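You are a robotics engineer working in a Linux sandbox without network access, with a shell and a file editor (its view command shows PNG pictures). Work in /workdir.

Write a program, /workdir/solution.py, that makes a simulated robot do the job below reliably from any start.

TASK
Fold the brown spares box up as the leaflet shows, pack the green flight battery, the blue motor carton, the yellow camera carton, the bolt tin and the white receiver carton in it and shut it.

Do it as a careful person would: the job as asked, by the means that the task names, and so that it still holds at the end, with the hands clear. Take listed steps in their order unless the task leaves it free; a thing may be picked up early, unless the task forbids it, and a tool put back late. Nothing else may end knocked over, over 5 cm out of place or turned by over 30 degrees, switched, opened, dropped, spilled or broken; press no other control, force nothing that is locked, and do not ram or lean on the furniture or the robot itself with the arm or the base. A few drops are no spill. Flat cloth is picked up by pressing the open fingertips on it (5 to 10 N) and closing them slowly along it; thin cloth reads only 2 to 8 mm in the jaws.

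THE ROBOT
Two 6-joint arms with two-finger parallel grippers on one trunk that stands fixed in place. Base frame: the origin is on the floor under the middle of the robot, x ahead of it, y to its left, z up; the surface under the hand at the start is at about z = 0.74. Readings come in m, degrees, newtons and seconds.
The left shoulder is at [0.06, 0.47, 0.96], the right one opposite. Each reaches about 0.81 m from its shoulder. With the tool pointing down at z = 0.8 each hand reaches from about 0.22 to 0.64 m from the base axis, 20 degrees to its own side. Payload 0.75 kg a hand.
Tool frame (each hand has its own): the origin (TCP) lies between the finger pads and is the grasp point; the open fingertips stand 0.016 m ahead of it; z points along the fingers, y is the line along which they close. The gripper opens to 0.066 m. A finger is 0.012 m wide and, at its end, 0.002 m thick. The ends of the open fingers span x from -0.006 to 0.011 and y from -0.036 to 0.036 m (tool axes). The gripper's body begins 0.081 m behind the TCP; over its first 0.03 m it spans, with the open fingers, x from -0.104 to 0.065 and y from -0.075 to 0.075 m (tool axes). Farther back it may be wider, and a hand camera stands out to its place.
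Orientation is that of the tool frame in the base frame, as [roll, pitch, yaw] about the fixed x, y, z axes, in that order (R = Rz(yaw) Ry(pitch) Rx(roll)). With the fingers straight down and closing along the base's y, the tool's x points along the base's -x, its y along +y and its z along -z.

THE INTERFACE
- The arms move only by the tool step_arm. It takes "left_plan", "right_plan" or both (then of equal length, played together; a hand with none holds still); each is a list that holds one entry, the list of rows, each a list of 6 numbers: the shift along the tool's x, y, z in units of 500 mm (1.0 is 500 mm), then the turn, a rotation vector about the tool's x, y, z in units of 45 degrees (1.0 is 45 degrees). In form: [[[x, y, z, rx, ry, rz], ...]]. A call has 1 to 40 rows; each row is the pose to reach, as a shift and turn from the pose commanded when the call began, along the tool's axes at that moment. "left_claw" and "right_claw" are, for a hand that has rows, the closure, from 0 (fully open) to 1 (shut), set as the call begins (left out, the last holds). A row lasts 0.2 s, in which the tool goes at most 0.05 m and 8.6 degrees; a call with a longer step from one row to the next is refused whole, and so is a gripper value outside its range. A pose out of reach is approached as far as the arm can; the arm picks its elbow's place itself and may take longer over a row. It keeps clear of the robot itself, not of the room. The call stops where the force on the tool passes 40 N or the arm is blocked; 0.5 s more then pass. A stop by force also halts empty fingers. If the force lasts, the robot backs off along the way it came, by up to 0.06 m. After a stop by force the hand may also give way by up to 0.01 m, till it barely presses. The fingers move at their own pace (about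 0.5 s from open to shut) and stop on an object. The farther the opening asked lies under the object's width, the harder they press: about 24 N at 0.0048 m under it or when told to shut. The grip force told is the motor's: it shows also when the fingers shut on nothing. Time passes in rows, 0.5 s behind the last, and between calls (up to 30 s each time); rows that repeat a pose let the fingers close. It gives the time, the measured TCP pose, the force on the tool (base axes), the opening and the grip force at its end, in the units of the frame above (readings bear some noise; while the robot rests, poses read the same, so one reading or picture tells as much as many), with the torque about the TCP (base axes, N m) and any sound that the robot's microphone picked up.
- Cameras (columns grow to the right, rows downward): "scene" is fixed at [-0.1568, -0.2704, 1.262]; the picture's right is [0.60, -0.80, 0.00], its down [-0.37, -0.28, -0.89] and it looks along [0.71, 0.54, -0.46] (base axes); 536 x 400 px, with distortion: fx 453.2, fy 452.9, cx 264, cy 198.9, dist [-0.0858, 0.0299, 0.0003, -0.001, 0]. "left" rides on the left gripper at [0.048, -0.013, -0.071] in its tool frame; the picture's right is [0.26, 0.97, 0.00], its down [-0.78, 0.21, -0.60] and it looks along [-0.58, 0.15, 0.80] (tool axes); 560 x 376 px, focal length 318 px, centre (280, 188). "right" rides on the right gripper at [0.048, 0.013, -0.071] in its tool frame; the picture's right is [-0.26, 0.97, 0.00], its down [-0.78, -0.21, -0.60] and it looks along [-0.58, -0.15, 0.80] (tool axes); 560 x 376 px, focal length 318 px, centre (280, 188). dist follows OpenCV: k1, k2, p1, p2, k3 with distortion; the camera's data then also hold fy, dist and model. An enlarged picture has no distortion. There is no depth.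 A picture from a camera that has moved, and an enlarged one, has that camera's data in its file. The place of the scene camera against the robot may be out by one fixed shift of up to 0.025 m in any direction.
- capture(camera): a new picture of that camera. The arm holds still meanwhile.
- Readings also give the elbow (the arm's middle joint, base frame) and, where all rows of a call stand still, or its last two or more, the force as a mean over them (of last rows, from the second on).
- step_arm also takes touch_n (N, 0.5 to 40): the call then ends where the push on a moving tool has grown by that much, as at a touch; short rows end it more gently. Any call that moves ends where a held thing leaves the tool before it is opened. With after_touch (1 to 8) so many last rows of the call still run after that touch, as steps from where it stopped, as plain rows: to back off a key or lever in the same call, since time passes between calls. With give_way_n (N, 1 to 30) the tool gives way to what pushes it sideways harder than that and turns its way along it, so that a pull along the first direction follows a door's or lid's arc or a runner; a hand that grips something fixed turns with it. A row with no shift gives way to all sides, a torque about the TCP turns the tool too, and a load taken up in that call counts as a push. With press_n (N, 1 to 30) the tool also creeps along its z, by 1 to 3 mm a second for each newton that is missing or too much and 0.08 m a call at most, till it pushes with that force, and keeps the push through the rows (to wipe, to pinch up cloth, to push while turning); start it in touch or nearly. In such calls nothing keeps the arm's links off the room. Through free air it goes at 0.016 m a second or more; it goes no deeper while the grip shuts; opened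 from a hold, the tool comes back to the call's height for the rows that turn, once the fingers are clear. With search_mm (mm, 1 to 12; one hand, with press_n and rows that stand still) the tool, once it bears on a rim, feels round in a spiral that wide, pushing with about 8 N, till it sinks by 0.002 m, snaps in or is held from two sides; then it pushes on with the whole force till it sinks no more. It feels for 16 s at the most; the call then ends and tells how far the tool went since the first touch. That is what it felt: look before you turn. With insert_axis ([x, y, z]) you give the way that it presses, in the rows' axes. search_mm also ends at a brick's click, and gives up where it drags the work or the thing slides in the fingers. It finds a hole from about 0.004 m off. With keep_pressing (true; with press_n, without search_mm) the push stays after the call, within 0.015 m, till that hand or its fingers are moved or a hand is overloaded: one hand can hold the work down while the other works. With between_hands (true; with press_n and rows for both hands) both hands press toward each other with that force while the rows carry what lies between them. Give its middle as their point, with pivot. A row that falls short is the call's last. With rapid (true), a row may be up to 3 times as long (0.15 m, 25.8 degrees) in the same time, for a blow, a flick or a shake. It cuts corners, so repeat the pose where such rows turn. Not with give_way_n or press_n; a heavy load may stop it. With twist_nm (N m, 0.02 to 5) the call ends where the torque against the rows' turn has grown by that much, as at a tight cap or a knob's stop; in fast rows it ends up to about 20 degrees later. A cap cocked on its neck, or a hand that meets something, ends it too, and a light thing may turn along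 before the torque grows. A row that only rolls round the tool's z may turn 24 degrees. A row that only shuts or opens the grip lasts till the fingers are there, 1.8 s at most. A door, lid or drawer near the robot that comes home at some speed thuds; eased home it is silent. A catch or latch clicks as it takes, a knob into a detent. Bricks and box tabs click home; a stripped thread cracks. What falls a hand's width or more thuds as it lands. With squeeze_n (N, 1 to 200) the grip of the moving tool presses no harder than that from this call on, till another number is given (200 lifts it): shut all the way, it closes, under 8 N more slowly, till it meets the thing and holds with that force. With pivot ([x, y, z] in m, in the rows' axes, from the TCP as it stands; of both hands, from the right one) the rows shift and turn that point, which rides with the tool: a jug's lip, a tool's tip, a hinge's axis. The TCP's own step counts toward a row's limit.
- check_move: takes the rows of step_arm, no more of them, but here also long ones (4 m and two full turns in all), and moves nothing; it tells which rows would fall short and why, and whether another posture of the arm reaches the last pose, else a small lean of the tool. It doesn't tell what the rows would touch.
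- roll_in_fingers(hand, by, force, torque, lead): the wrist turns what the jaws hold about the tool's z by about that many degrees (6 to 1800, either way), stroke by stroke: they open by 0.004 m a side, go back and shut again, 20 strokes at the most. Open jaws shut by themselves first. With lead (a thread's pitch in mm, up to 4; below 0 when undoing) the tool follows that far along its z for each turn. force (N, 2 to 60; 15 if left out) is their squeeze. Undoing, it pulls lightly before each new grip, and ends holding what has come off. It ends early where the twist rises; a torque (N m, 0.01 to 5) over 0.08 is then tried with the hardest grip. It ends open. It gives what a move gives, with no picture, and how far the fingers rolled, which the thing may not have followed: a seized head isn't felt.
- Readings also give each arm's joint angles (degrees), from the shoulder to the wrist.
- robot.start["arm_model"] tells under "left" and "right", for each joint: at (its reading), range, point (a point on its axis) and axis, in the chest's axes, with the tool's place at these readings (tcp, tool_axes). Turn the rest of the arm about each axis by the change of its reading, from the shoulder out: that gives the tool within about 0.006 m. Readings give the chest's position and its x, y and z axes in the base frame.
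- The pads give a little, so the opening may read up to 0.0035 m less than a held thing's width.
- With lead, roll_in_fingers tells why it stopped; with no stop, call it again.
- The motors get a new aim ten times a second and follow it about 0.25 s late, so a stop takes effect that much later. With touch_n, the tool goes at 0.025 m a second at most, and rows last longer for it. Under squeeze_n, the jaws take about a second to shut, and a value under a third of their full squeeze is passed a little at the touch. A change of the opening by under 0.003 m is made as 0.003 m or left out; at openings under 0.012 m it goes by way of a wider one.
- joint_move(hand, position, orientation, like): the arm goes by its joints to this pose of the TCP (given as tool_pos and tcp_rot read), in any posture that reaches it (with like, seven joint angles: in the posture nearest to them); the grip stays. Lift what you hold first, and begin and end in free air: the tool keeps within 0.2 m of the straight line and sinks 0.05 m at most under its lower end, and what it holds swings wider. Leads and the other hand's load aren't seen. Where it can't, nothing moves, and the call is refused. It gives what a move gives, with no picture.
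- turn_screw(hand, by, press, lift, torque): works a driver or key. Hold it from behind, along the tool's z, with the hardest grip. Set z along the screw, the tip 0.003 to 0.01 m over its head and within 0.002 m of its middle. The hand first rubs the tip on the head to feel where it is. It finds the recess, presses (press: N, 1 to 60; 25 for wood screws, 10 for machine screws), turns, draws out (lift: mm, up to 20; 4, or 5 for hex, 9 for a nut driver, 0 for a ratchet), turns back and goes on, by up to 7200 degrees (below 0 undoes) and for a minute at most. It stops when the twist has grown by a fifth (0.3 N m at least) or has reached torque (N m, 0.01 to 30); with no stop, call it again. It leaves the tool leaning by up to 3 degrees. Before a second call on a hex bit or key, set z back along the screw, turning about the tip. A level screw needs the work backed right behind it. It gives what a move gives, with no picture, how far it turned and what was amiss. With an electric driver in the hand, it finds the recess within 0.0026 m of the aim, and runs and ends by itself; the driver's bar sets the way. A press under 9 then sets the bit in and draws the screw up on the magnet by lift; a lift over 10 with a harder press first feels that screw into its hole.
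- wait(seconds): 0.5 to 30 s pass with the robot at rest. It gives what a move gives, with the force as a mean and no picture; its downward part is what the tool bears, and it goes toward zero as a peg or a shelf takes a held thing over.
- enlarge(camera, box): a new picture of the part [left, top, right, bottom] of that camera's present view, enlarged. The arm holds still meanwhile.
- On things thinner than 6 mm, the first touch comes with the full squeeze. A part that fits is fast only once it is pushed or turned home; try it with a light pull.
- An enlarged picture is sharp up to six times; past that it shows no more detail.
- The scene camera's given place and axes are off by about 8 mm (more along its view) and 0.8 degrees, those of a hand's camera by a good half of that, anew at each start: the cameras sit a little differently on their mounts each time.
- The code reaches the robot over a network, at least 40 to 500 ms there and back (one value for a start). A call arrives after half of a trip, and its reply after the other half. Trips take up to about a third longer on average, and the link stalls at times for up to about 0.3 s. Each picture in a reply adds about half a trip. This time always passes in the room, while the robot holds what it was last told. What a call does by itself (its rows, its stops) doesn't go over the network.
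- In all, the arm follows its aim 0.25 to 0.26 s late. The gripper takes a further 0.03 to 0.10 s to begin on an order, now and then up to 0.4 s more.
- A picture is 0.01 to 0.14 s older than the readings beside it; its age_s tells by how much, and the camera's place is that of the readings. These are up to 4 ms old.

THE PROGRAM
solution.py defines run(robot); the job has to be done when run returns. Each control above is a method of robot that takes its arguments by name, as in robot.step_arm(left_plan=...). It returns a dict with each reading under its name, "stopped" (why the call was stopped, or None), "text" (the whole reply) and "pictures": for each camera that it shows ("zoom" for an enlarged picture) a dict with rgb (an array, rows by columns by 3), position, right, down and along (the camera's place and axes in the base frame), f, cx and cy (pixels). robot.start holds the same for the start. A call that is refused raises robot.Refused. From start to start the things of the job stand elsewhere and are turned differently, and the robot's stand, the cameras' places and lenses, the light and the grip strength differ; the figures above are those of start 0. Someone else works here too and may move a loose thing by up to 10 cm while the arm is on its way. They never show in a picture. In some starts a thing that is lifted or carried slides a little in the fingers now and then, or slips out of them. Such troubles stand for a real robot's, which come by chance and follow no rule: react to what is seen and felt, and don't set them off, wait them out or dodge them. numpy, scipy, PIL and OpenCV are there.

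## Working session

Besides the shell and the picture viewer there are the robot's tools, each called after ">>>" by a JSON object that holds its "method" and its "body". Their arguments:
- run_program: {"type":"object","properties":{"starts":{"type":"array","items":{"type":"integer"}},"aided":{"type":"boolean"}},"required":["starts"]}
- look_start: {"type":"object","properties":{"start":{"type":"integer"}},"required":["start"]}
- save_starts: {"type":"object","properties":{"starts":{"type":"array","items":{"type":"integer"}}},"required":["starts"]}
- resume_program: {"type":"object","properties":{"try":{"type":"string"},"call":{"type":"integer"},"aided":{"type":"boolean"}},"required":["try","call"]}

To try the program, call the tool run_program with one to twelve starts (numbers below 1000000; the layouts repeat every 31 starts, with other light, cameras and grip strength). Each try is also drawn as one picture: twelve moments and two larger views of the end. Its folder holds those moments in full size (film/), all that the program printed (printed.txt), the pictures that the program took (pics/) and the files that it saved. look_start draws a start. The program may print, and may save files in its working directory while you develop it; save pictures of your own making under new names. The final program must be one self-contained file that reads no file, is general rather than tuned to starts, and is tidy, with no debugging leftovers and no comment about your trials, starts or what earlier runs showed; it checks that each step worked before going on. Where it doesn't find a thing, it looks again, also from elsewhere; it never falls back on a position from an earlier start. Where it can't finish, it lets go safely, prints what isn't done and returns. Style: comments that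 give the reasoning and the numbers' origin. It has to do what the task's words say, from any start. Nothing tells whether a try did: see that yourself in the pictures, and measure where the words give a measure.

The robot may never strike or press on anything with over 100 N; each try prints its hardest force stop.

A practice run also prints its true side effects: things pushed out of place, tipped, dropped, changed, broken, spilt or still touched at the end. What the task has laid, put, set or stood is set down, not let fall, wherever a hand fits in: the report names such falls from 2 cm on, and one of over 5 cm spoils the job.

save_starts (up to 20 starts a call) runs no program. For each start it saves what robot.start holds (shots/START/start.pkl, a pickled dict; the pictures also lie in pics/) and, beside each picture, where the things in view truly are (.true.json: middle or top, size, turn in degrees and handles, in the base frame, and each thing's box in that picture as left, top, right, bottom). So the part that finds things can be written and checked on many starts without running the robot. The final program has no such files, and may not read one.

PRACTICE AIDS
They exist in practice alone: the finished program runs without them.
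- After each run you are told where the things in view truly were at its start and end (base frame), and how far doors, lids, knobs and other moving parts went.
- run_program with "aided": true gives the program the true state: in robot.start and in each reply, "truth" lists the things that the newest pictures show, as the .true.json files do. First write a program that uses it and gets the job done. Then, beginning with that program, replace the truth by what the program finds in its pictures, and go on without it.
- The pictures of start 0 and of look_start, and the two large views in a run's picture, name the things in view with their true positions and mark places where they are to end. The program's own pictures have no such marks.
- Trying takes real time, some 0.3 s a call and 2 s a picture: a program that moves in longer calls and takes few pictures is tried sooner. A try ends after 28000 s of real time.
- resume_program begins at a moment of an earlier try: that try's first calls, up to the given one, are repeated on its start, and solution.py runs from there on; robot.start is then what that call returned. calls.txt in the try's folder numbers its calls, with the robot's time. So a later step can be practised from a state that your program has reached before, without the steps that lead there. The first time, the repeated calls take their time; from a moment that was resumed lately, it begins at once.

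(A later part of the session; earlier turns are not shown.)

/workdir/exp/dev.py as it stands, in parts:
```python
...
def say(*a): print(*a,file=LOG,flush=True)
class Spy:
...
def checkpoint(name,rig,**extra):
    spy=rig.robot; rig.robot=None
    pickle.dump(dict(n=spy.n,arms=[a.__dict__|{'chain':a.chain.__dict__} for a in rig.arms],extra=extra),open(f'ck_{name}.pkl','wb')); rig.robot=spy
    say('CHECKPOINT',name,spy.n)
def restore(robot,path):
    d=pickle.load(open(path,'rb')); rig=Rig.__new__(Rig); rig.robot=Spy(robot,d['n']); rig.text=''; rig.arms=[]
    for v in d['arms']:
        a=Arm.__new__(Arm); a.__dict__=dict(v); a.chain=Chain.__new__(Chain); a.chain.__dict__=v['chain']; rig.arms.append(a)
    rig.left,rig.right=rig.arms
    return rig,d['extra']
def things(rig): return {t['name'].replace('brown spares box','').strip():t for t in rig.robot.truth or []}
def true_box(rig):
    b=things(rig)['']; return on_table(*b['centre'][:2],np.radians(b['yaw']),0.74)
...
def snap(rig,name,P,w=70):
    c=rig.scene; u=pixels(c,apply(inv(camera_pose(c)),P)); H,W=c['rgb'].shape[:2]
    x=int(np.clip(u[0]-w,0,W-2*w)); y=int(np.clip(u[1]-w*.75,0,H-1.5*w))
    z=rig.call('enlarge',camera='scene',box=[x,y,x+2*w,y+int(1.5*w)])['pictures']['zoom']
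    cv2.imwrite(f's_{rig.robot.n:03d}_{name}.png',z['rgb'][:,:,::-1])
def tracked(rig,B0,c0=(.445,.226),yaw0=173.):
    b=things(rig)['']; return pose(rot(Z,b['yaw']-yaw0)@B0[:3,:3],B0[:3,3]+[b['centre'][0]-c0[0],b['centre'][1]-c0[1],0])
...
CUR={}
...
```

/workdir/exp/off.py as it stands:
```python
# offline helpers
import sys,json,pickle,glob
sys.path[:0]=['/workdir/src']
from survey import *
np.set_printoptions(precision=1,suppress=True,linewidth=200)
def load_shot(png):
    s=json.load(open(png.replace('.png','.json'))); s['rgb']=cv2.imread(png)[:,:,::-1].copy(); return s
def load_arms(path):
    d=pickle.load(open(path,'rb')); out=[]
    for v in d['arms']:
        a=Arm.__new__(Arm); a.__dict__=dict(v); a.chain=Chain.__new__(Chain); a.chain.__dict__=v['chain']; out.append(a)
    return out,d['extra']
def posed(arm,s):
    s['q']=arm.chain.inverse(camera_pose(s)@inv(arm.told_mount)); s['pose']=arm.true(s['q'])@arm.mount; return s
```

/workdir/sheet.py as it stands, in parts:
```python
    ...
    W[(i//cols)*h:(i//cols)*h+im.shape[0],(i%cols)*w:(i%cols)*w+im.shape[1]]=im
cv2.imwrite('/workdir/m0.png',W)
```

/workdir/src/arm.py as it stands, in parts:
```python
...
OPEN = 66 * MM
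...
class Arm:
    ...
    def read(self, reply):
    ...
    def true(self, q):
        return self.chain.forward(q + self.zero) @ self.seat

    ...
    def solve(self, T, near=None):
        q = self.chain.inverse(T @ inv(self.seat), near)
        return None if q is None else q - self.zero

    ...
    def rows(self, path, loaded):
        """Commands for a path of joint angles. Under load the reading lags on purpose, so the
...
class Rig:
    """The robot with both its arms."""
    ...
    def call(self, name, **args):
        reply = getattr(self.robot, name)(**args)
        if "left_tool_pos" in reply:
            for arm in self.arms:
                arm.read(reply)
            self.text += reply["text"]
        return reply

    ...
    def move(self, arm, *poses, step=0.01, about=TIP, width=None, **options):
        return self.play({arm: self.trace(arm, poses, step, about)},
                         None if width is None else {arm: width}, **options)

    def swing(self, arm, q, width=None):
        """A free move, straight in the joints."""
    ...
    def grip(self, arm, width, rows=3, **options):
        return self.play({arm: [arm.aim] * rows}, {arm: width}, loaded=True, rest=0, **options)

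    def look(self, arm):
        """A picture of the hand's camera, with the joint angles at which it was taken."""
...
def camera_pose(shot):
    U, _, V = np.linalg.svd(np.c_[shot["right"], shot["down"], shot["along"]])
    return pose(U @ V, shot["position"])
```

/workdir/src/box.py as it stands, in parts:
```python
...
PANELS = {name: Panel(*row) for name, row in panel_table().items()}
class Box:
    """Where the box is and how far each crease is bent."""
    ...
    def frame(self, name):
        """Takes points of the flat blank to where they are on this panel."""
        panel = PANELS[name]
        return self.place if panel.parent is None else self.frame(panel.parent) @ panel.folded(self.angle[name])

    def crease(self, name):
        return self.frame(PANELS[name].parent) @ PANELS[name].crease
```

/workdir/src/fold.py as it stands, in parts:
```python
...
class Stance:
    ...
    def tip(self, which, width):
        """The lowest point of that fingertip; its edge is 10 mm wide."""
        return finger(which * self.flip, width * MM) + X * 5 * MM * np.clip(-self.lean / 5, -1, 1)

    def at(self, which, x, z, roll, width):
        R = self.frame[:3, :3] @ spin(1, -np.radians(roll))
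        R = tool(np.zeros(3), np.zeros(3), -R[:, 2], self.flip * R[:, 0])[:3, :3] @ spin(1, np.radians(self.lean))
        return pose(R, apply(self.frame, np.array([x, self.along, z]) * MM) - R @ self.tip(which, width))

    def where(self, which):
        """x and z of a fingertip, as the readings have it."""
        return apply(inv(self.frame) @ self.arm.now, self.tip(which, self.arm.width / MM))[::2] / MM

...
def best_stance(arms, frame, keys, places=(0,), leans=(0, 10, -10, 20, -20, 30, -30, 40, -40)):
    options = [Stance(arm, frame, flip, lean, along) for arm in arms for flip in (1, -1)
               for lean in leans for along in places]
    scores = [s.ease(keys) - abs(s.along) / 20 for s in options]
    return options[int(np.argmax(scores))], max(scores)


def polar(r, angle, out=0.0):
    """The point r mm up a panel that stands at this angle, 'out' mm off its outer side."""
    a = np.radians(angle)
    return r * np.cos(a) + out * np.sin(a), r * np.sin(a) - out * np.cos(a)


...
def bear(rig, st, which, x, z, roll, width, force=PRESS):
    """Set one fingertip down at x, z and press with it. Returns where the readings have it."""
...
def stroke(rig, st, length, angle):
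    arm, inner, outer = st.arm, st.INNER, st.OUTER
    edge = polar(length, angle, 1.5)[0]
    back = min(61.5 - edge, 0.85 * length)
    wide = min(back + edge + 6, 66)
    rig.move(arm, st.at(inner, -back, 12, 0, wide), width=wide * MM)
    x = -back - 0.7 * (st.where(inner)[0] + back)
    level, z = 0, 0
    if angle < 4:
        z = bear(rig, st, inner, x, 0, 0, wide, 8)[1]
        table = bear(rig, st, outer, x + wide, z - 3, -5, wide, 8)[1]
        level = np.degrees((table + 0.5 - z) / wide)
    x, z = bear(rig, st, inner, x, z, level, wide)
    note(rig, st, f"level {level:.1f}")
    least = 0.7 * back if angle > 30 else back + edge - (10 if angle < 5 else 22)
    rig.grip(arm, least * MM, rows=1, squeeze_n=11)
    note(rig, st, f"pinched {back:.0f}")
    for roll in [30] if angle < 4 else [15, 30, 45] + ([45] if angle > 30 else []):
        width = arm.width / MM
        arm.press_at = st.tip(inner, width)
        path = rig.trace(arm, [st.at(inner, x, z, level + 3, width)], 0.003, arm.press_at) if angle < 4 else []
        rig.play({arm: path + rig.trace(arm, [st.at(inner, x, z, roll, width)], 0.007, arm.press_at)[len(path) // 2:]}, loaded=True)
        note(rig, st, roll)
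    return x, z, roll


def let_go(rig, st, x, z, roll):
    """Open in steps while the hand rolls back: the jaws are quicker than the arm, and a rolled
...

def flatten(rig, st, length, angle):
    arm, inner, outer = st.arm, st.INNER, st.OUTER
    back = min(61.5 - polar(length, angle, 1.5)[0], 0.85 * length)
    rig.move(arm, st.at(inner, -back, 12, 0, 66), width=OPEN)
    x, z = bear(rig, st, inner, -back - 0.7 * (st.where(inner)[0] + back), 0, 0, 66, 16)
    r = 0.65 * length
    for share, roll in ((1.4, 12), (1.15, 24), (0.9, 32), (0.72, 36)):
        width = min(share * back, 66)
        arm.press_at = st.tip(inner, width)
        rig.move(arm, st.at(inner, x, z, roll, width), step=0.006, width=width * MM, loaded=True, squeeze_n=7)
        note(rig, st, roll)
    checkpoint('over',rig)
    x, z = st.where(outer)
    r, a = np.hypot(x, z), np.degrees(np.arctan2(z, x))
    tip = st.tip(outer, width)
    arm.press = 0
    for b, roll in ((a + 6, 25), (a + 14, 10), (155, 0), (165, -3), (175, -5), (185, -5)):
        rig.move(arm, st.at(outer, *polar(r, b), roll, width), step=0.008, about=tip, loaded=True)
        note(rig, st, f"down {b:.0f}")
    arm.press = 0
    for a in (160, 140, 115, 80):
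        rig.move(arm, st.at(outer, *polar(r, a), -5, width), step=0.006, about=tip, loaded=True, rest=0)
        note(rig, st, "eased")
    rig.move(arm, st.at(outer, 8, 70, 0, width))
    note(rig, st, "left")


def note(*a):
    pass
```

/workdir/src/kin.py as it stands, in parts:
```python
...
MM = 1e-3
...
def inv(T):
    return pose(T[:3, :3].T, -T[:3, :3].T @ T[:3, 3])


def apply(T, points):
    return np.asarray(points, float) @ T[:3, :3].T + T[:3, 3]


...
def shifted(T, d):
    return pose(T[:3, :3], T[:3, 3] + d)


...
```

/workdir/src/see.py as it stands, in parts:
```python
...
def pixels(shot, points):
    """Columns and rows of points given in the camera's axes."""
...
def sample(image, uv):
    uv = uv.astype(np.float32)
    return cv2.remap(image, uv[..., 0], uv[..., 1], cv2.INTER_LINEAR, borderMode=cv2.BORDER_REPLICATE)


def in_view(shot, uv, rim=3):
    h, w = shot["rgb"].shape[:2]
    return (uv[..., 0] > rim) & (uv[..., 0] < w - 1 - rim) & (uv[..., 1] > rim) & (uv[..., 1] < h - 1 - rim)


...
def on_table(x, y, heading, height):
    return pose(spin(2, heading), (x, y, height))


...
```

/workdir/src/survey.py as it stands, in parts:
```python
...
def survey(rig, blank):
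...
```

```bash
cd /workdir; python3 - <<'E'
s=open('src/fold.py').read()
i=s.index('def flatten'); j=s.index('def note')
s=s[:i]+'''def press_over(rig, st, length, angle, most):
    """A stroke for a panel that is steep enough to slide on the finger: the outer tip goes round
    the crease, by way of 'most' degrees and back."""
    arm, inner = st.arm, st.INNER
    back = min(61.5 - polar(length, angle, 1.5)[0], length + 4)
    rig.move(arm, st.at(inner, -back, 12, 0, 66), width=OPEN)
    x, z = bear(rig, st, inner, -back - 0.7 * (st.where(inner)[0] + back), 0, 0, 66, 16)
    r = 0.55 * back
    ways = [(r + 1.5, 0.4 * r)] + [polar(r, a, 1.5) for a in np.linspace(90, most, 2 + int((most - 90) / 30))]
    for i, (u, v) in enumerate(ways + ways[-2::-1]):
        width, roll = min(np.hypot(u + back, v - 1.5), 66), np.degrees(np.arctan2(v - 1.5, u + back))
        arm.press, arm.press_at = 16 if i < len(ways) else 10, st.tip(inner, width)
        rig.move(arm, st.at(inner, x, z, roll, width), step=0.006 if i < len(ways) else 0.02, width=width * MM, loaded=True,
                 rest=int(i < len(ways)), squeeze_n=7)
        note(rig, st, f"{roll:.0f}")
    arm.press = 0
    rig.move(arm, st.at(inner, x, 14, 0, 66), width=OPEN, squeeze_n=200)
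    note(rig, st, "left")


'''+s[j:]
open('src/fold.py','w').write(s)
E
cat > exp/e15.py <<'E'
from dev import *
def run(robot):
    rig,x=restore(robot,'/workdir/runs/009_start12/ck_cal.pkl'); B0=x['B']; rig.scene=x['scene']
    L,R=rig.arms; box=Box(B0); name='right lid wing'; CUR.update(name=name,B0=B0)
    st,e=best_stance([L],box.crease(name),[(-1,-10,0,0,66),(-1,-10,0,45,50),(-1,-10,90,0,66)],leans=(0,10,-10)); say(st.flip,st.lean,e)
    rig.swing(L,L.solve(st.at(-1,-10,90,0,66)),width=OPEN); rig.look(L); rig.call('capture',camera='scene')
    try:
        for i in range(6):
            st.frame=Box(tracked(rig,B0)).crease(name); a=things(rig)[name]['now']; say('--',a)
            if a>80: break
            if a>45: press_over(rig,st,43,a,170 if a>62 else 135)
            else: let_go(rig,st,*stroke(rig,st,43,a))
            rig.look(L); checkpoint(f's{i}',rig,**x)
    except Stopped as e: note(rig,st,'stopped')
    rig.call('wait',seconds=15); note(rig,st,'later'); checkpoint('end',rig,**x)
E
./b exp/e15.py
```

```text
(no output)
```

>>> {"method": "resume_program", "body": {"try": "runs/009_start12", "call": 32, "aided": true}}

```text
start 12: the program crashed; ended at 174 s after 51 calls; force stops 0; side effects: spares box lid is still touched; spares box right dust is still touched; picture: runs/025_start12/film.png
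truly, at the start (base frame, m): brown spares box middle [0.445, 0.226, 0.741], turned 173.0 degrees; green flight battery middle [0.484, -0.247, 0.76], turned -89.0 degrees; brown spares box inside top [0.445, 0.225, 0.743], turned 173.0 degrees; blue motor carton middle [0.355, -0.23, 0.759], turned -88.0 degrees; yellow camera carton middle [0.419, -0.283, 0.759], turned -97.0 degrees; bolt tin middle [0.544, -0.296, 0.756], turned -92.0 degrees; white receiver carton middle [0.591, -0.234, 0.756], turned -98.0 degrees; picking board middle [0.47, -0.259, 0.743], turned -92.0 degrees; brown spares box right lid wing middle [0.306, 0.009, 0.741], turned to 0.0 degrees (shut 90.0, open 0.0); brown spares box right back ear middle [0.31, 0.125, 0.741], turned to 0.0 degrees (shut 90.0, open 0.0); brown spares box lid flap middle [0.405, -0.108, 0.741], turned to 0.0 degrees (shut 90.0, open 0.0); brown spares box lid middle [0.418, -0.001, 0.741], turned to 0.0 degrees (shut 90.0, open 0.0); brown spares box back wall middle [0.431, 0.11, 0.741], turned to -0.0 degrees (shut 90.0, open 0.0); brown spares box right side middle [0.324, 0.241, 0.741], turned to 0.0 degrees (shut 90.0, open 0.0); video goggles middle [0.415, -0.49, 0.766], turned -90.0 degrees; purple antenna middle [0.539, -0.46, 0.773], turned -90.0 degrees
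truly, at the end (base frame, m): brown spares box middle [0.45, 0.237, 0.742], turned 173.0 degrees; green flight battery middle [0.484, -0.247, 0.76], turned -89.0 degrees; blue motor carton middle [0.355, -0.23, 0.759], turned -88.0 degrees; yellow camera carton middle [0.419, -0.283, 0.759], turned -97.0 degrees; bolt tin middle [0.544, -0.296, 0.756], turned -92.0 degrees; white receiver carton middle [0.591, -0.234, 0.756], turned -98.0 degrees; brown spares box right lid wing middle [0.32, 0.019, 0.759], turned to 62.9 degrees (shut 90.0, open 0.0); brown spares box lid middle [0.421, 0.009, 0.741], turned to 0.1 degrees (shut 90.0, open 0.0); brown spares box right back ear middle [0.314, 0.136, 0.742], turned to 0.0 degrees (shut 90.0, open 0.0); brown spares box lid flap middle [0.408, -0.097, 0.741], turned to 0.2 degrees (shut 90.0, open 0.0); brown spares box back wall middle [0.435, 0.12, 0.742], turned to -0.1 degrees (shut 90.0, open 0.0); brown spares box left lid wing middle [0.532, -0.008, 0.742], turned to 0.4 degrees (shut 90.0, open 0.0); brown spares box right side middle [0.329, 0.252, 0.742], turned to 0.1 degrees (shut 90.0, open 0.0); brown spares box left back ear middle [0.556, 0.106, 0.742], turned to 0.0 degrees (shut 90.0, open 0.0); picking board middle [0.47, -0.259, 0.743], turned -92.0 degrees; brown spares box left side middle [0.571, 0.221, 0.742], turned to 0.2 degrees (shut 90.0, open 0.0)
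truly, parts that move: brown spares box right lid wing turns from 90 (shut) to 0 (open) degrees: 0 at the start, -0.3 to 63 on the way, 62.9 at the end; brown spares box right back ear turns from 90 (shut) to 0 (open) degrees: 0 at the start, 0 to 0 on the way, 0 at the end; brown spares box lid flap turns from 90 (shut) to 0 (open) degrees: 0 at the start, 0 to 0.2 on the way, 0.2 at the end; brown spares box lid turns from 90 (shut) to 0 (open) degrees: 0 at the start, -0.1 to 0.1 on the way, 0.1 at the end; brown spares box back wall turns from 90 (shut) to 0 (open) degrees: -0 at the start, -0.1 to 0.1 on the way, -0.1 at the end; brown spares box right side turns from 90 (shut) to 0 (open) degrees: 0 at the start, 0 to 0.1 on the way, 0.1 at the end; brown spares box inner wall turns from 90 (shut) to 0 (open) degrees: -0 at the start, -0 to -0 on the way, -0 at the end; brown spares box wall top turns from 90 (shut) to 0 (open) degrees: -0 at the start, -0 to -0 on the way, -0 at the end
Traceback (most recent call last):
  File "solution.py", line 852, in run
    else: let_go(rig,st,*stroke(rig,st,43,a))
                         ~~~~~~^^^^^^^^^^^^^
  File "solution.py", line 743, in stroke
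    rig.play({arm: path + rig.trace(arm, [st.at(inner, x, z, roll, width)], 0.007, arm.press_at)[len(path) // 2:]}, loaded=True)
                          ~~~~~~~~~^^^^^^^^^^^^^^^^^^^^^^^^^^^^^^^^^^^^^^^^^^^^^^^^^^^^^^^^^^^^^
  File "solution.py", line 305, in trace
    raise Trouble(f"the {arm.side} hand does not reach {goal[:3, 3].round(3)}")
<run_path>.Trouble: the left hand does not reach [0.3 0.  0.8]
```

```bash
cd /workdir; ./l
```

```text
runs/025_start12
1 0 -180.0
-- 0.0
42 106s level -1.4: a=0.1 in=[-18.9 0.6] out=[47.1 -0.9] w=66.0 g=0.1 F=[ 4. 17.] mv=0
43 112s pinched 18: a=0.0 in=[-18.6 0.5] out=[46.2 -1.1] w=64.8 g=8.6 F=[-5. 21.] mv=0
44 115s 30: a=0.2 in=[-18.5 1. ] out=[27.3 25.4] w=51.9 g=0.1 F=[10. 18.] mv=2
48 119s let go: a=0.3 in=[-19.4 14.6] out=[46.6 13.6] w=66.0 g=0.1 F=[-6. -5.] mv=1
CHECKPOINT s0 49
-- 0.3
56 129s level -2.8: a=-0.3 in=[-20.9 4.5] out=[44.3 0.6] w=65.4 g=0.2 F=[ 0. 20.] mv=4
57 130s pinched 18: a=-0.3 in=[-8.7 3. ] out=[43.7 0.5] w=52.5 g=2.3 F=[ 7. 22.] mv=4
58 134s 30: a=1.7 in=[-4.6 1.1] out=[37.7 25.1] w=48.6 g=0.0 F=[19. 20.] mv=-1
62 138s let go: a=1.4 in=[-9.6 12.7] out=[56.4 11.5] w=66.0 g=0.0 F=[ 3. -6.] mv=-6
CHECKPOINT s1 63
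-- 1.4
70 147s level -1.6: a=1.4 in=[-16.9 0.7] out=[48.4 -1.8] w=65.4 g=0.1 F=[ 1. 18.] mv=0
71 153s pinched 18: a=1.5 in=[-16.2 0.5] out=[46.2 -1.8] w=62.4 g=8.8 F=[ 0. 22.] mv=1
72 156s 30: a=45.3 in=[-14.9 1.1] out=[33.9 27.7] w=55.5 g=8.0 F=[-5. 20.] mv=1
76 161s let go: a=18.6 in=[-15.4 14.2] out=[50.5 13.1] w=66.0 g=0.0 F=[ 2. -5.] mv=0
CHECKPOINT s2 77
-- 18.6
80 165s level 0.0: a=18.6 in=[-20.1 0.4] out=[45.9 -0.6] w=66.0 g=0.0 F=[ 2. 18.] mv=0
81 170s pinched 20: a=18.6 in=[-19.4 0.4] out=[43.6 -0.7] w=63.0 g=9.7 F=[ 1. 20.] mv=0
82 172s 15: a=42.1 in=[-18.4 0.9] out=[38.5 14.7] w=58.5 g=7.7 F=[ 6. 17.] mv=0
83 174s 30: a=63.0 in=[-14.5 1.4] out=[28.8 25.2] w=49.5 g=7.8 F=[ 3. 20.] mv=0
```

```bash
cd /workdir
python3 - <<'E'
s=open('/workdir/src/fold.py').read()
s=s.replace("(table + 0.5 - z)","(table + 0.1 - z)")
open('/workdir/src/fold.py','w').write(s)
s=open('/workdir/exp/e15.py').read()
s=s.replace("best_stance([L]","best_stance([L,R]").replace("say(st.flip,st.lean,e)","say(st.arm.side,st.flip,st.lean,e); L=st.arm").replace("leans=(0,10,-10)","leans=(0,10,-10,20,-20)")
s=s.replace("st.frame=Box(tracked(rig,B0)).crease(name);","st.frame=crease_true(rig,name);")
open('/workdir/exp/e15.py','w').write(s)
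E
cat >> exp/dev.py <<'E'
def box_true(rig):
    """best fit of the box pose to all pivots in the truth (relative to the calibrated start)"""
    T=things(rig); ang={k:v['now'] for k,v in T.items() if k in PANELS and 'now' in v}; b=T['']
    B=on_table(*b['centre'][:2],np.radians(b['yaw']),0.74); pts=[(np.zeros(3),np.array(b['centre']))]
    for k,v in T.items():
        if k in PANELS and 'pivot' in v and k in PIV:
            p=PANELS[k].parent
            if p=='floor' or all(a in ang and abs(ang[a])<3 for a in ([p] if p!='lid' else ['lid','back wall'])): pts.append((np.array(PIV[k])*MM,np.array(v['pivot'])))
    f=lambda x: np.r_[np.concatenate([(apply(on_table(*x,0.74),np.r_[p[:2],0])-q)[:2] for p,q in pts]),(x[2]-np.radians(b['yaw']))*.05]
    x=least_squares(f,[*b['centre'][:2],np.radians(b['yaw'])]).x
    return Box(CUR.get('corr',np.eye(4))@on_table(*x,0.74),ang)
PIV={'right side':(96.5,0),'left side':(-96.5,0),'back wall':(0,91.5),'front wall':(0,-91.5),'lid':(0,142.5),'lid flap':(0,315.5),'right lid wing':(92,229),'left lid wing':(-92,229),'wall top':(0,-142.6)}
def crease_true(rig,name): return box_true(rig).crease(name)
def note(rig,st,tag):
    name=CUR['name']; d=apply(inv(st.frame),crease_true(rig,name)[:3,3])*1000; a=st.arm
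    say(f"{rig.robot.n} {rig.robot.t:.0f}s {tag}: a={things(rig).get(name,{}).get('now')} in={st.where(-1)-[d[0],0]} out={st.where(1)-[d[0],0]} w={a.width*1000:.1f} g={rig.robot.last.get(a.side+'_grip_force')} F={(st.frame[:3,:3].T@a.force)[::2].round()} mv={d[0]:.0f}")
E
./b exp/e15.py; python3 - <<'E'
import sys; sys.path[:0]=['/workdir/exp','/workdir/src']
from off import *
from fold import *
arms,x=load_arms('/workdir/runs/009_start12/ck_cal.pkl'); print(x['B'][:3,3]*1000,np.degrees(np.arctan2(x['B'][1,0],x['B'][0,0])))
box=Box(x['B'])
for name in ('right lid wing','left lid wing','lid flap','left side'):
  st,e=best_stance(arms,box.crease(name),[(-1,-10,0,0,66),(-1,-10,0,45,50),(-1,-10,90,0,66)],leans=(0,10,-10,20,-20)); print(name,st.arm.side,st.flip,st.lean,e)
t=json.load(open(glob.glob('/workdir/shots/12/**/*scene.true.json',recursive=True)[0]))
for v in t['things']:
    if 'pivot' in v: print(v['name'],apply(inv(x['B']),v['pivot'])*1000)
E
```

```text
[442.1 233.8 739. ] 173.4765895542873
right lid wing right -1 20 1.7360710258888385
left lid wing right -1 -20 -8.199500269731022
lid flap left 1 0 -180.0
left side left 1 10 4.454976379781768
brown spares box right lid wing [ 89.9 235.5   2. ]
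brown spares box right back ear [119.   94.9   2. ]
brown spares box lid flap [ -1.6 322.7   2. ]
brown spares box lid [ -2.9 149.4   2. ]
brown spares box back wall [-3.2 99.1  2. ]
brown spares box right side [92.9  6.4  2. ]
```

```bash
cd /workdir; python3 - <<'E'
import json,glob
for s in range(31):
    T={}
    for f in glob.glob(f'shots/{s}/**/*.true.json',recursive=True):
        for v in json.load(open(f))['things']: T[v['name']]=v
    b=T['brown spares box']; p=T.get('picking board',{})
    o=[f"{k.split()[-1][:5]}({v['centre'][0]:.2f},{v['centre'][1]:.2f},{v['size'][0]:.2f}x{v['size'][1]:.2f})" for k,v in T.items() if 'centre' in v and 'size' in v and not any(w in k for w in('spares box','carton','battery','tin','board','antenna','goggles'))]
    print(s,b['centre'][:2],b['yaw'],p.get('centre',[])[:2],p.get('yaw'),' '.join(o))
E
```

```text
0 [0.466, 0.405] 174.0 [0.501, -0.107] -85.0 
1 [0.386, 0.277] 167.0 [0.44, -0.192] -80.0 
2 [0.437, 0.284] -179.0 [0.473, -0.209] -86.0 
3 [0.49, 0.248] 178.0 [] None tray(0.49,-0.67,0.22x0.29)
4 [0.433, 0.398] -173.0 [0.471, -0.085] -94.0 
5 [0.486, 0.33] 165.0 [0.512, -0.161] -89.0 
6 [0.454, 0.377] 167.0 [0.469, -0.107] -92.0 
7 [0.414, 0.15] -22.0 [0.46, -0.231] -84.0 
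8 [0.432, 0.313] -171.0 [0.457, -0.176] -99.0 
9 [0.375, 0.359] 179.0 [0.478, -0.115] -97.0 
10 [0.48, 0.262] 171.0 [0.461, -0.178] -79.0 
11 [0.441, 0.308] 162.0 [] None 
12 [0.445, 0.226] 173.0 [0.47, -0.259] -92.0 
13 [0.512, 0.321] 156.0 [0.47, -0.175] 89.0 
14 [0.411, 0.402] 149.0 [] None 
15 [0.498, 0.29] 169.0 [0.522, -0.196] -96.0 
16 [0.523, 0.231] 178.0 [0.5, -0.262] -95.0 
17 [0.461, 0.203] -178.0 [0.475, -0.225] -85.0 
18 [0.388, 0.255] 165.0 [0.462, -0.192] -81.0 
19 [0.429, 0.194] 171.0 [0.507, -0.255] -97.0 
20 [0.528, 0.352] 155.0 [0.472, -0.142] -97.0 
21 [0.393, 0.296] -160.0 [0.448, -0.173] -95.0 
22 [0.469, 0.218] -175.0 [0.479, -0.287] -83.0 
23 [0.455, 0.273] 164.0 [0.507, -0.237] -102.0 
24 [0.415, 0.201] 169.0 [0.419, -0.253] 85.0 
25 [0.41, 0.256] 177.0 [0.474, -0.189] -93.0 
26 [0.469, 0.143] 178.0 [0.467, -0.313] -94.0 
27 [0.432, 0.426] 163.0 [0.453, -0.11] -94.0 tray(0.44,-0.52,0.22x0.29)
28 [0.4, 0.272] 179.0 [0.481, -0.178] 80.0 
29 [0.513, 0.369] 174.0 [0.458, -0.08] -80.0 
30 [0.44, 0.283] 178.0 [0.449, -0.204] -90.0 
```

```bash
cd /workdir; cat > exp/rectall.py <<'E'
from off import *
def rect(s,z=0.74,res=.004):
    xs=np.arange(.9,.1,-res); ys=np.arange(.95,-.6,-res)
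    P=np.stack(np.broadcast_arrays(xs[:,None],ys[None,:],z),-1); c=apply(inv(camera_pose(s)),P); uv=pixels(s,c)
    im=sample(s['rgb'],uv); im[~in_view(s,uv,0)|(c[...,2]<.05)]=0
    for y in np.arange(-.4,.9,.2): im[::4,int((.95-y)/res)]=(255,0,0) if abs(y)>.01 else (0,0,255)
    for x in (.3,.5,.7): im[int((.9-x)/res),::4]=(255,0,0)
    return im
if __name__=='__main__':
    ims=[]
    for n in map(int,sys.argv[1:]):
        s=pickle.load(open(f'/workdir/shots/{n}/start.pkl','rb'))['pictures']['scene']; im=rect(s).copy(); cv2.putText(im,str(n),(3,16),0,.6,(255,255,0),2); ims.append(im)
    cv2.imwrite('/workdir/m0.png',np.vstack([np.hstack(ims[i:i+4]) for i in range(0,len(ims),4)])[:,:,::-1])
E
cd exp; python3 rectall.py 0 1 3 4 7 9 12 13 14 16 17 19 20 21 22 24 26 27 29 30
```

```text
(no output)
```

View /workdir/m0.png

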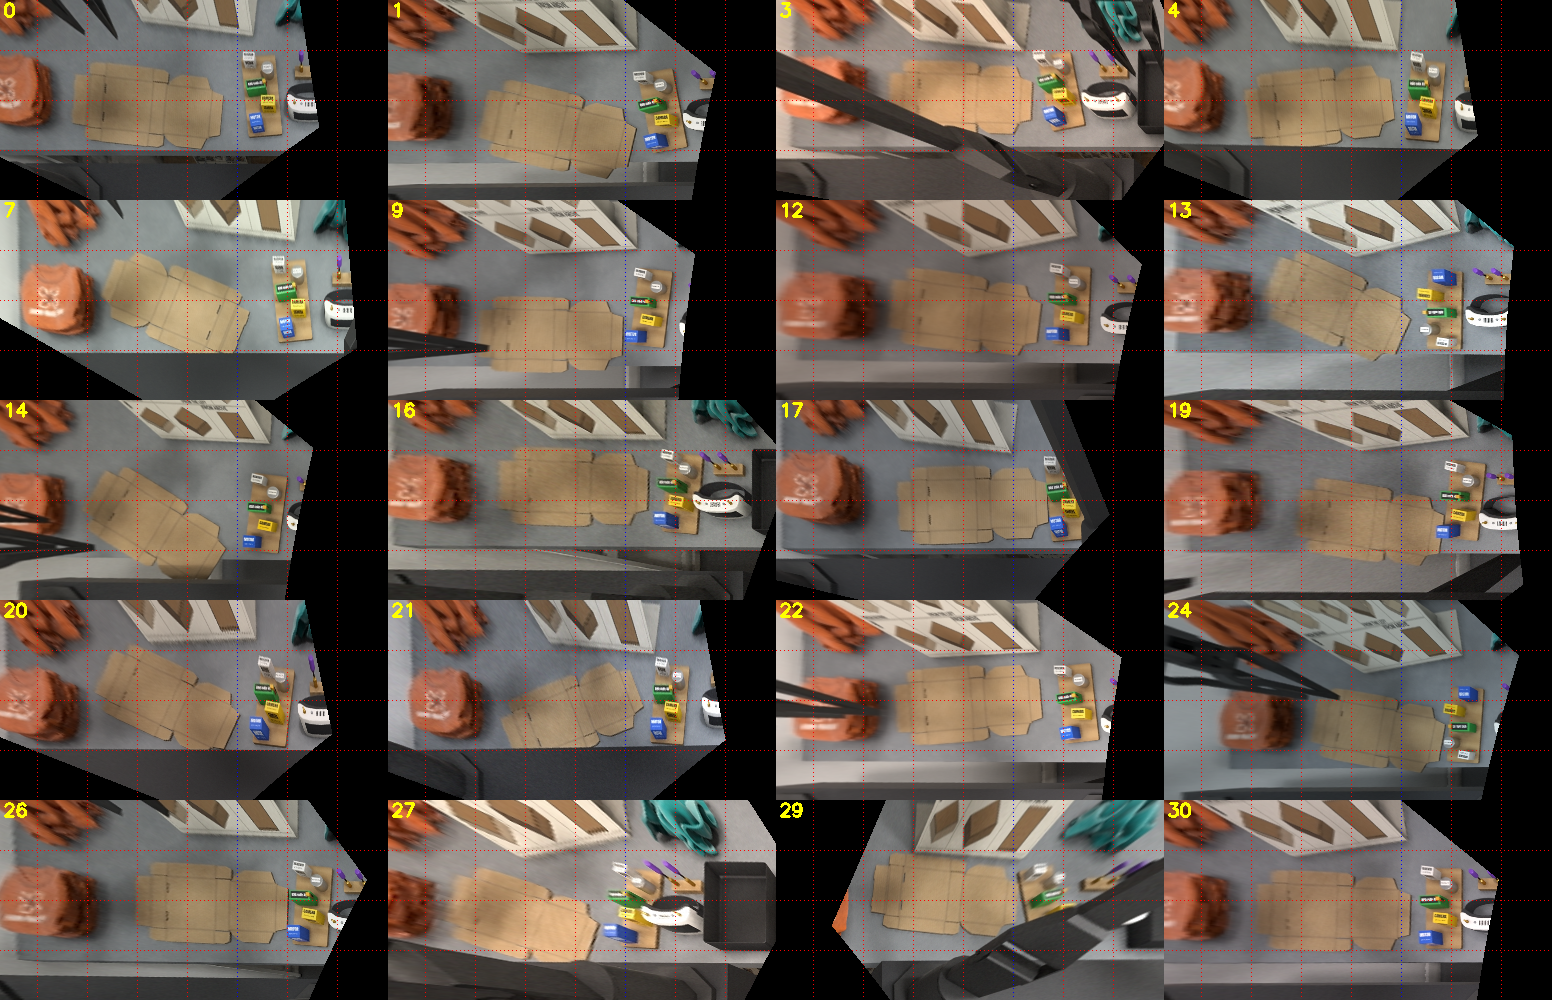

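```bash
cd /workdir
cat > exp/e16.py <<'E'
from dev import *
KEYS=[(-1,-10,0,0,66),(-1,-10,0,42,50),(-1,-10,70,0,66)]
def crease_it(rig,name,length,goal,most):
    CUR['name']=name; rig.call('capture',camera='scene')
    st,e=best_stance([rig.left],crease_true(rig,name),KEYS,leans=(0,10,-10)); say('==',name,st.flip,st.lean,e); L=st.arm
    rig.swing(L,L.solve(st.at(-1,-10,90,0,66)),width=OPEN); rig.look(L)
    for i in range(9):
        st.frame=crease_true(rig,name); a=things(rig)[name]['now']; say('--',a)
        if a>goal: break
        try:
            if a>45: press_over(rig,st,length,a,most if a>62 else min(most,135))
            else: let_go(rig,st,*stroke(rig,st,length,a))
        except Stopped:
            note(rig,st,'stopped'); rig.grip(L,OPEN,rows=1,squeeze_n=200); rig.move(L,shifted(L.now,Z*.03))
        rig.look(L)
    rig.move(L,st.at(-1,-10,90,0,66))
def run(robot):
    rig=Rig(Spy(robot)); rig.scene={k:v for k,v in robot.start['pictures']['scene'].items()}
    B,n,res=survey(rig,true_box(rig)); say(n,res)
    rig.call('capture',camera='scene'); CUR['corr']=B@inv(box_true(rig).place); x=dict(corr=CUR['corr'],scene=rig.scene)
    checkpoint('cal',rig,**x)
    crease_it(rig,'right lid wing',43,80,170); checkpoint('w',rig,**x)
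    for name in ('right side','left side'):
        crease_it(rig,name,51.5,60,130); checkpoint(name[0],rig,**x)
E
sed -i 's/for roll in \[30\] if angle < 4 else \[15, 30, 45\] + (\[45\] if angle > 30 else \[\]):/for roll in [30] if angle < 4 else [15, 30, 42] + ([42] if angle > 27 else []):/; s/least = 0.7 \* back if angle > 30/least = 0.7 * back if angle > 27/' src/fold.py; ./b exp/e16.py
```

```text
(no output)
```

>>> {"method": "run_program", "body": {"starts": [6], "aided": true}}

```text
start 6: the program ran to its end; ended at 536 s after 330 calls; force stops 2, the hardest at 40 N; side effects: none; picture: runs/026_start6/film.png
truly, at the start (base frame, m): brown spares box middle [0.454, 0.377, 0.741], turned 167.0 degrees; green flight battery middle [0.484, -0.095, 0.76], turned -89.0 degrees; brown spares box inside top [0.454, 0.375, 0.743], turned 167.0 degrees; blue motor carton middle [0.354, -0.08, 0.759], turned -88.0 degrees; yellow camera carton middle [0.419, -0.132, 0.759], turned -97.0 degrees; bolt tin middle [0.544, -0.144, 0.756], turned -92.0 degrees; white receiver carton middle [0.59, -0.081, 0.756], turned -98.0 degrees; picking board middle [0.469, -0.107, 0.743], turned -92.0 degrees; brown spares box back wall middle [0.428, 0.263, 0.741], turned to -0.0 degrees (shut 90.0, open 0.0); video goggles middle [0.414, -0.29, 0.766], turned -90.0 degrees; brown spares box lid flap middle [0.378, 0.049, 0.741], turned to 0.0 degrees (shut 90.0, open 0.0); brown spares box lid middle [0.402, 0.154, 0.741], turned to 0.0 degrees (shut 90.0, open 0.0); brown spares box right back ear middle [0.309, 0.291, 0.741], turned to 0.0 degrees (shut 90.0, open 0.0); brown spares box left back ear middle [0.547, 0.236, 0.741], turned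 to 0.0 degrees (shut 90.0, open 0.0); brown spares box right lid wing middle [0.293, 0.176, 0.741], turned to 0.0 degrees (shut 90.0, open 0.0); brown spares box left lid wing middle [0.511, 0.125, 0.741], turned to 0.0 degrees (shut 90.0, open 0.0)
truly, at the end (base frame, m): brown spares box middle [0.456, 0.372, 0.741], turned 169.0 degrees; green flight battery middle [0.484, -0.095, 0.76], turned -89.0 degrees; brown spares box inside top [0.456, 0.371, 0.743], turned 169.0 degrees; blue motor carton middle [0.354, -0.08, 0.759], turned -88.0 degrees; yellow camera carton middle [0.419, -0.132, 0.759], turned -97.0 degrees; bolt tin middle [0.544, -0.144, 0.756], turned -92.0 degrees; white receiver carton middle [0.59, -0.081, 0.756], turned -98.0 degrees; brown spares box left side middle [0.576, 0.348, 0.742], turned to 0.3 degrees (shut 90.0, open 0.0); brown spares box left front ear middle [0.599, 0.464, 0.742], turned to 0.2 degrees (shut 90.0, open 0.0); brown spares box left back ear middle [0.553, 0.234, 0.742], turned to 0.4 degrees (shut 90.0, open 0.0); brown spares box front wall middle [0.479, 0.487, 0.742], turned to 0.1 degrees (shut 90.0, open 0.0); brown spares box back wall middle [0.433, 0.257, 0.742], turned to 0.0 degrees (shut 90.0, open 0.0); brown spares box wall top middle [0.485, 0.516, 0.742], turned to 0.0 degrees (shut 90.0, open 0.0); box leaflet middle [0.771, 0.204, 0.873], turned -92.0 degrees; brown spares box inner wall middle [0.49, 0.544, 0.742], turned to 0.0 degrees (shut 90.0, open 0.0); brown spares box right side middle [0.351, 0.393, 0.765], turned to 65.4 degrees (shut 90.0, open 0.0)
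truly, parts that move: brown spares box back wall turns from 90 (shut) to 0 (open) degrees: -0 at the start, -0.1 to 0.3 on the way, 0 at the end; brown spares box lid flap turns from 90 (shut) to 0 (open) degrees: 0 at the start, 0 to 0.3 on the way, 0.3 at the end; brown spares box lid turns from 90 (shut) to 0 (open) degrees: 0 at the start, 0 to 0.1 on the way, 0 at the end; brown spares box right back ear turns from 90 (shut) to 0 (open) degrees: 0 at the start, 0 to 0.1 on the way, 0.1 at the end; brown spares box left back ear turns from 90 (shut) to 0 (open) degrees: 0 at the start, 0 to 0.4 on the way, 0.4 at the end; brown spares box right lid wing turns from 90 (shut) to 0 (open) degrees: 0 at the start, 0 to 0.8 on the way, 0.5 at the end; brown spares box left lid wing turns from 90 (shut) to 0 (open) degrees: 0 at the start, 0 to 0.7 on the way, 0.6 at the end; brown spares box front wall turns from 90 (shut) to 0 (open) degrees: -0 at the start, -0 to 0.6 on the way, 0.1 at the end
```

```bash
cd /workdir; ./l
```

```text
runs/026_start6
{<<run_path>.Arm object at 0x7f9b4cced2b0>: 7, <<run_path>.Arm object at 0x7f9b4ccf8e10>: 7} 0.7178510840406721
CHECKPOINT cal 33
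== right lid wing 1 10 16.13194333528973
-- 0.0
43 102s level -2.1: a=0.1 in=[-18.5 1.3] out=[47.3 -0.9] w=65.9 g=0.0 F=[-2. 18.] mv=-1
44 108s pinched 18: a=0.3 in=[-17.6 1. ] out=[43.1 -1. ] w=60.8 g=10.5 F=[-3. 19.] mv=-0
45 111s 30: a=0.3 in=[-17.6 1.9] out=[25.9 26.4] w=49.9 g=0.0 F=[10. 21.] mv=2
49 116s let go: a=0.4 in=[-17.3 13.7] out=[48.2 13.5] w=65.5 g=0.0 F=[-5. -9.] mv=-2
-- 0.4
57 124s level -2.1: a=0.4 in=[-17.8 1.2] out=[47.3 -1. ] w=65.1 g=0.1 F=[-3. 22.] mv=-1
58 130s pinched 18: a=0.6 in=[-17.9 1.2] out=[42.9 -1. ] w=60.8 g=10.2 F=[-1. 23.] mv=-0
59 133s 30: a=0.1 in=[-18.1 2.2] out=[26.2 26.9] w=50.7 g=0.0 F=[11. 21.] mv=1
63 138s let go: a=0.3 in=[-18.4 12.8] out=[47.5 12.7] w=65.9 g=0.0 F=[-5. -7.] mv=-1
-- 0.3
71 147s level -2.3: a=0.3 in=[-18. 1.2] out=[47.8 -1.3] w=65.9 g=0.0 F=[-3. 20.] mv=-1
72 152s pinched 18: a=0.3 in=[-18. 1.] out=[43.1 -1.3] w=61.2 g=11.0 F=[-1. 22.] mv=2
73 156s 30: a=0.1 in=[-18.6 2. ] out=[23.9 25.9] w=48.8 g=0.0 F=[11. 22.] mv=3
77 160s let go: a=0.3 in=[-17.9 11.7] out=[48. 12.1] w=65.9 g=0.0 F=[-2. -8.] mv=-0
-- 0.3
85 169s level -1.7: a=0.3 in=[-17.9 1.2] out=[47.9 -0.9] w=65.9 g=0.0 F=[ 2. 18.] mv=-2
86 175s pinched 18: a=0.6 in=[-17.8 1.1] out=[42.9 -0.6] w=60.8 g=10.3 F=[ 1. 19.] mv=-0
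87 178s 30: a=0.1 in=[-17.6 2.1] out=[26. 26.4] w=49.9 g=0.1 F=[11. 22.] mv=1
91 182s let go: a=0.3 in=[-16.6 12.3] out=[48.9 12.5] w=65.5 g=0.1 F=[-3. -8.] mv=-2
-- 0.3
99 191s level -2.3: a=0.3 in=[-18.8 1.2] out=[46.7 -1.2] w=65.5 g=0.1 F=[-3. 17.] mv=0
100 197s pinched 18: a=0.4 in=[-18.5 1.1] out=[43.1 -1.1] w=61.6 g=10.4 F=[-1. 19.] mv=2
101 200s 30: a=0.1 in=[-18.5 1.9] out=[24.7 26.2] w=49.5 g=0.0 F=[10. 21.] mv=4
105 204s let go: a=0.5 in=[-18. 12.4] out=[47.9 12.7] w=65.9 g=0.0 F=[-4. -6.] mv=0
-- 0.5
113 213s level -1.9: a=0.5 in=[-18.1 1. ] out=[47.7 -1.2] w=65.9 g=0.1 F=[-2. 20.] mv=-2
114 219s pinched 18: a=0.8 in=[-18.1 1. ] out=[42.7 -1. ] w=60.8 g=9.9 F=[-0. 20.] mv=-0
115 222s 30: a=0.1 in=[-17.4 2.1] out=[25.3 26.2] w=49.1 g=0.0 F=[11. 21.] mv=1
119 227s let go: a=0.4 in=[-18.2 13.4] out=[47.7 13.8] w=65.9 g=0.0 F=[-5. -8.] mv=-2
-- 0.4
127 236s level -2.1: a=0.4 in=[-18.3 1.1] out=[47.5 -1.1] w=65.9 g=0.4 F=[ 3. 16.] mv=-1
128 241s pinched 18: a=0.6 in=[-17.9 1.2] out=[43.3 -1. ] w=61.2 g=10.2 F=[-3. 20.] mv=0
129 244s 30: a=0.1 in=[-18.1 2.3] out=[24.7 26.4] w=49.1 g=0.1 F=[11. 21.] mv=2
133 249s let go: a=0.5 in=[-17.8 11.9] out=[48.1 12.3] w=65.9 g=0.1 F=[-3. -9.] mv=-1
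-- 0.5
141 258s level -1.9: a=0.5 in=[-18.3 1.1] out=[47.6 -1.1] w=65.9 g=0.3 F=[-3. 19.] mv=-1
142 263s pinched 18: a=0.8 in=[-18.1 1.1] out=[42.6 -0.9] w=60.8 g=9.7 F=[ 0. 18.] mv=1
143 267s 30: a=0.1 in=[-16.9 2. ] out=[25.9 26.1] w=49.1 g=0.1 F=[11. 21.] mv=2
147 271s let go: a=0.3 in=[-17.7 13.2] out=[48.2 13.3] w=65.9 g=0.0 F=[-6. -8.] mv=-1
-- 0.3
155 280s level -2.1: a=0.3 in=[-19.1 1.3] out=[46.4 -1.1] w=65.5 g=0.1 F=[-5. 20.] mv=-1
156 286s pinched 18: a=0.3 in=[-19.2 1.2] out=[43.2 -1. ] w=62.4 g=10.7 F=[-1. 22.] mv=0
157 289s 30: a=0.1 in=[-18.9 1.8] out=[24.3 25.9] w=49.5 g=0.0 F=[10. 20.] mv=2
161 293s let go: a=0.5 in=[-18.6 12.2] out=[47.3 12.5] w=65.9 g=0.0 F=[-2. -6.] mv=-0
CHECKPOINT w 163
== right side 1 -10 17.776932894809207
-- 0.0
173 309s level -1.8: a=0.1 in=[-8.5 -0.1] out=[57.3 -2. ] w=65.9 g=0.0 F=[ 1. 23.] mv=-3
174 315s pinched 10: a=0.2 in=[-8.5 -0. ] out=[52. -2.] w=60.5 g=10.5 F=[-0. 22.] mv=-1
175 318s 30: a=38.0 in=[-8.6 1. ] out=[41.3 29.1] w=57.3 g=9.6 F=[14. 26.] mv=-2
179 322s let go: a=13.6 in=[-7.8 14. ] out=[56.6 14.4] w=64.4 g=0.0 F=[-2. -8.] mv=-2
-- 13.6
183 326s level 0.0: a=13.6 in=[-11.2 0.1] out=[53.5 0.2] w=64.7 g=0.1 F=[ 4. 20.] mv=-1
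184 332s pinched 11: a=13.6 in=[-10.7 0. ] out=[50.9 0.1] w=61.6 g=10.4 F=[ 3. 22.] mv=0
185 333s 15: a=32.7 in=[-10.7 0.4] out=[46.9 15.9] w=59.7 g=9.8 F=[11. 24.] mv=0
186 335s 30: a=50.8 in=[-10.9 1.2] out=[38.6 29.2] w=56.9 g=9.8 F=[16. 28.] mv=0
187 337s 42: a=65.9 in=[-11.4 1.5] out=[28.8 37.3] w=53.8 g=9.6 F=[13. 30.] mv=-0
191 342s let go: a=28.2 in=[-10.7 14. ] out=[54.8 13.9] w=65.5 g=0.1 F=[-4. -8.] mv=-1
-- 28.2
195 346s level 0.0: a=28.2 in=[-15.2 -0.1] out=[49.9 0.2] w=65.1 g=0.1 F=[ 1. 23.] mv=-1
196 351s pinched 15: a=28.5 in=[-14.6 -0.1] out=[44.7 -0.1] w=59.3 g=9.3 F=[-0. 23.] mv=1
197 353s 15: a=49.0 in=[-12. 1.] out=[39.2 14.8] w=53.0 g=8.8 F=[12. 23.] mv=1
198 355s 30: a=79.9 in=[-9.8 1.3] out=[24.3 20.9] w=39.4 g=3.2 F=[ 9. 22.] mv=0
199 357s 42: a=121.5 in=[-5. 1.7] out=[1.4 7.4] w=8.6 g=0.1 F=[12. 15.] mv=-1
 STOP 200 stopped in row 4 (left hand): the force on the tool passed its limit at 40 N (the readings are from after the stop); the commanded pose is now the mea
200 359s stopped: a=122.6 in=[-5.1 1.8] out=[1.3 7.6] w=8.6 g=0.0 F=[0. 8.] mv=-8
-- 66.6
CHECKPOINT r 204
== left side -1 0 -16.25276110315261
-- 0.3
214 379s level -0.9: a=0.3 in=[-13.4 -0.8] out=[52.5 -1.2] w=65.9 g=0.0 F=[ 5. 16.] mv=0
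215 385s pinched 10: a=0.3 in=[-12.7 -0.8] out=[48.9 -1.4] w=61.6 g=10.0 F=[ 6. 16.] mv=0
216 388s 30: a=0.1 in=[-13.9 0.2] out=[29.9 24.1] w=49.9 g=0.0 F=[15. 4.] mv=-2
220 392s let go: a=0.1 in=[-7.4 22.5] out=[58.5 24.3] w=65.9 g=0.1 F=[ 0. -6.] mv=-1
-- 0.1
 STOP 228 stopped in row 2 (left hand): the force on the tool passed its limit at 40 N (the readings are from after the stop); the commanded pose is now the mea
228 401s stopped: a=0.2 in=[-14.1 -0.2] out=[51.7 2.6] w=65.9 g=0.4 F=[11. 4.] mv=-0
-- 0.2
238 414s level 2.2: a=0.2 in=[-17.3 -0.6] out=[48.6 1.7] w=65.9 g=0.5 F=[14. 14.] mv=-0
239 415s pinched 10: a=0.2 in=[-16.9 -0.6] out=[36.1 0.9] w=53.0 g=1.7 F=[12. 14.] mv=4
240 418s 30: a=0.2 in=[-18.6 0.2] out=[25.9 24.5] w=50.7 g=0.1 F=[15. 3.] mv=-4
244 422s let go: a=0.2 in=[-6.1 23.9] out=[59.8 25.4] w=65.9 g=0.2 F=[-3. -6.] mv=-5
-- 0.2
252 432s level 1.0: a=0.2 in=[-16.5 -0.7] out=[49.4 0.4] w=65.9 g=0.4 F=[15. 14.] mv=0
253 433s pinched 10: a=0.2 in=[-16.3 -0.7] out=[37.1 -0.1] w=53.4 g=1.0 F=[ 2. 15.] mv=4
254 436s 30: a=0.2 in=[-17.9 0.1] out=[26.9 24.6] w=51.1 g=0.1 F=[14. 4.] mv=-4
258 441s let go: a=0.2 in=[-5.2 24.2] out=[60.7 26. ] w=65.9 g=0.2 F=[-1. -7.] mv=-5
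-- 0.2
266 450s level 2.5: a=0.3 in=[-16.3 -0.6] out=[49.5 2.1] w=65.9 g=0.2 F=[ 2. 13.] mv=0
267 452s pinched 10: a=0.3 in=[-16.4 -0.6] out=[35.8 1. ] w=52.3 g=2.6 F=[ 6. 14.] mv=4
268 455s 30: a=0.3 in=[-18.3 0.4] out=[25.5 24.2] w=49.9 g=0.0 F=[14. 4.] mv=-3
272 459s let go: a=0.3 in=[-6.2 25. ] out=[59.7 26.6] w=65.9 g=0.2 F=[-3. -6.] mv=-4
-- 0.3
280 469s level 1.9: a=0.3 in=[-16.4 -0.6] out=[49.4 1.5] w=65.9 g=0.1 F=[12. 16.] mv=-0
281 470s pinched 10: a=0.3 in=[-16.1 -0.9] out=[36.9 0.4] w=53.0 g=3.4 F=[ 8. 18.] mv=4
282 473s 30: a=0.3 in=[-18.2 0.2] out=[26.1 24.1] w=50.3 g=0.1 F=[14. 2.] mv=-4
286 478s let go: a=0.3 in=[-4.5 23.9] out=[61. 25.6] w=65.5 g=0.1 F=[-1. -7.] mv=-5
-- 0.3
294 488s level 1.3: a=0.3 in=[-14.7 -0.6] out=[50.8 1. ] w=65.5 g=0.6 F=[ 0. 14.] mv=-0
295 489s pinched 10: a=0.3 in=[-14.9 -0.7] out=[38.1 0.1] w=53.0 g=2.2 F=[ 8. 18.] mv=4
296 492s 30: a=0.3 in=[-16.6 0.2] out=[27.5 24.4] w=50.3 g=0.0 F=[13. 2.] mv=-3
300 496s let go: a=0.3 in=[-3.8 23.7] out=[62.1 25.6] w=65.9 g=0.1 F=[-1. -6.] mv=-5
-- 0.3
308 506s level 1.4: a=0.3 in=[-15.8 -0.5] out=[50.1 1. ] w=65.9 g=0.1 F=[ 7. 12.] mv=0
309 507s pinched 10: a=0.3 in=[-15.9 -0.6] out=[36. 0.] w=51.9 g=2.8 F=[-1. 13.] mv=5
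310 510s 30: a=0.3 in=[-17.6 0.4] out=[25.6 23.8] w=49.1 g=0.0 F=[15. 3.] mv=-4
314 515s let go: a=0.3 in=[-4.3 24.5] out=[61.6 26.2] w=65.9 g=0.1 F=[ 2. -6.] mv=-5
-- 0.3
322 524s level 2.9: a=0.3 in=[-16.5 -0.5] out=[48.9 2.3] w=65.5 g=0.0 F=[ 6. 11.] mv=0
323 526s pinched 10: a=0.3 in=[-16.4 -0.5] out=[36.5 1.6] w=53.0 g=2.7 F=[ 4. 17.] mv=4
324 529s 30: a=0.3 in=[-18.6 0.5] out=[25.5 24.6] w=50.3 g=0.0 F=[13. 3.] mv=-4
328 533s let go: a=0.3 in=[-6.6 23.5] out=[58.9 24.7] w=65.5 g=0.1 F=[-1. -6.] mv=-4
CHECKPOINT l 330
```

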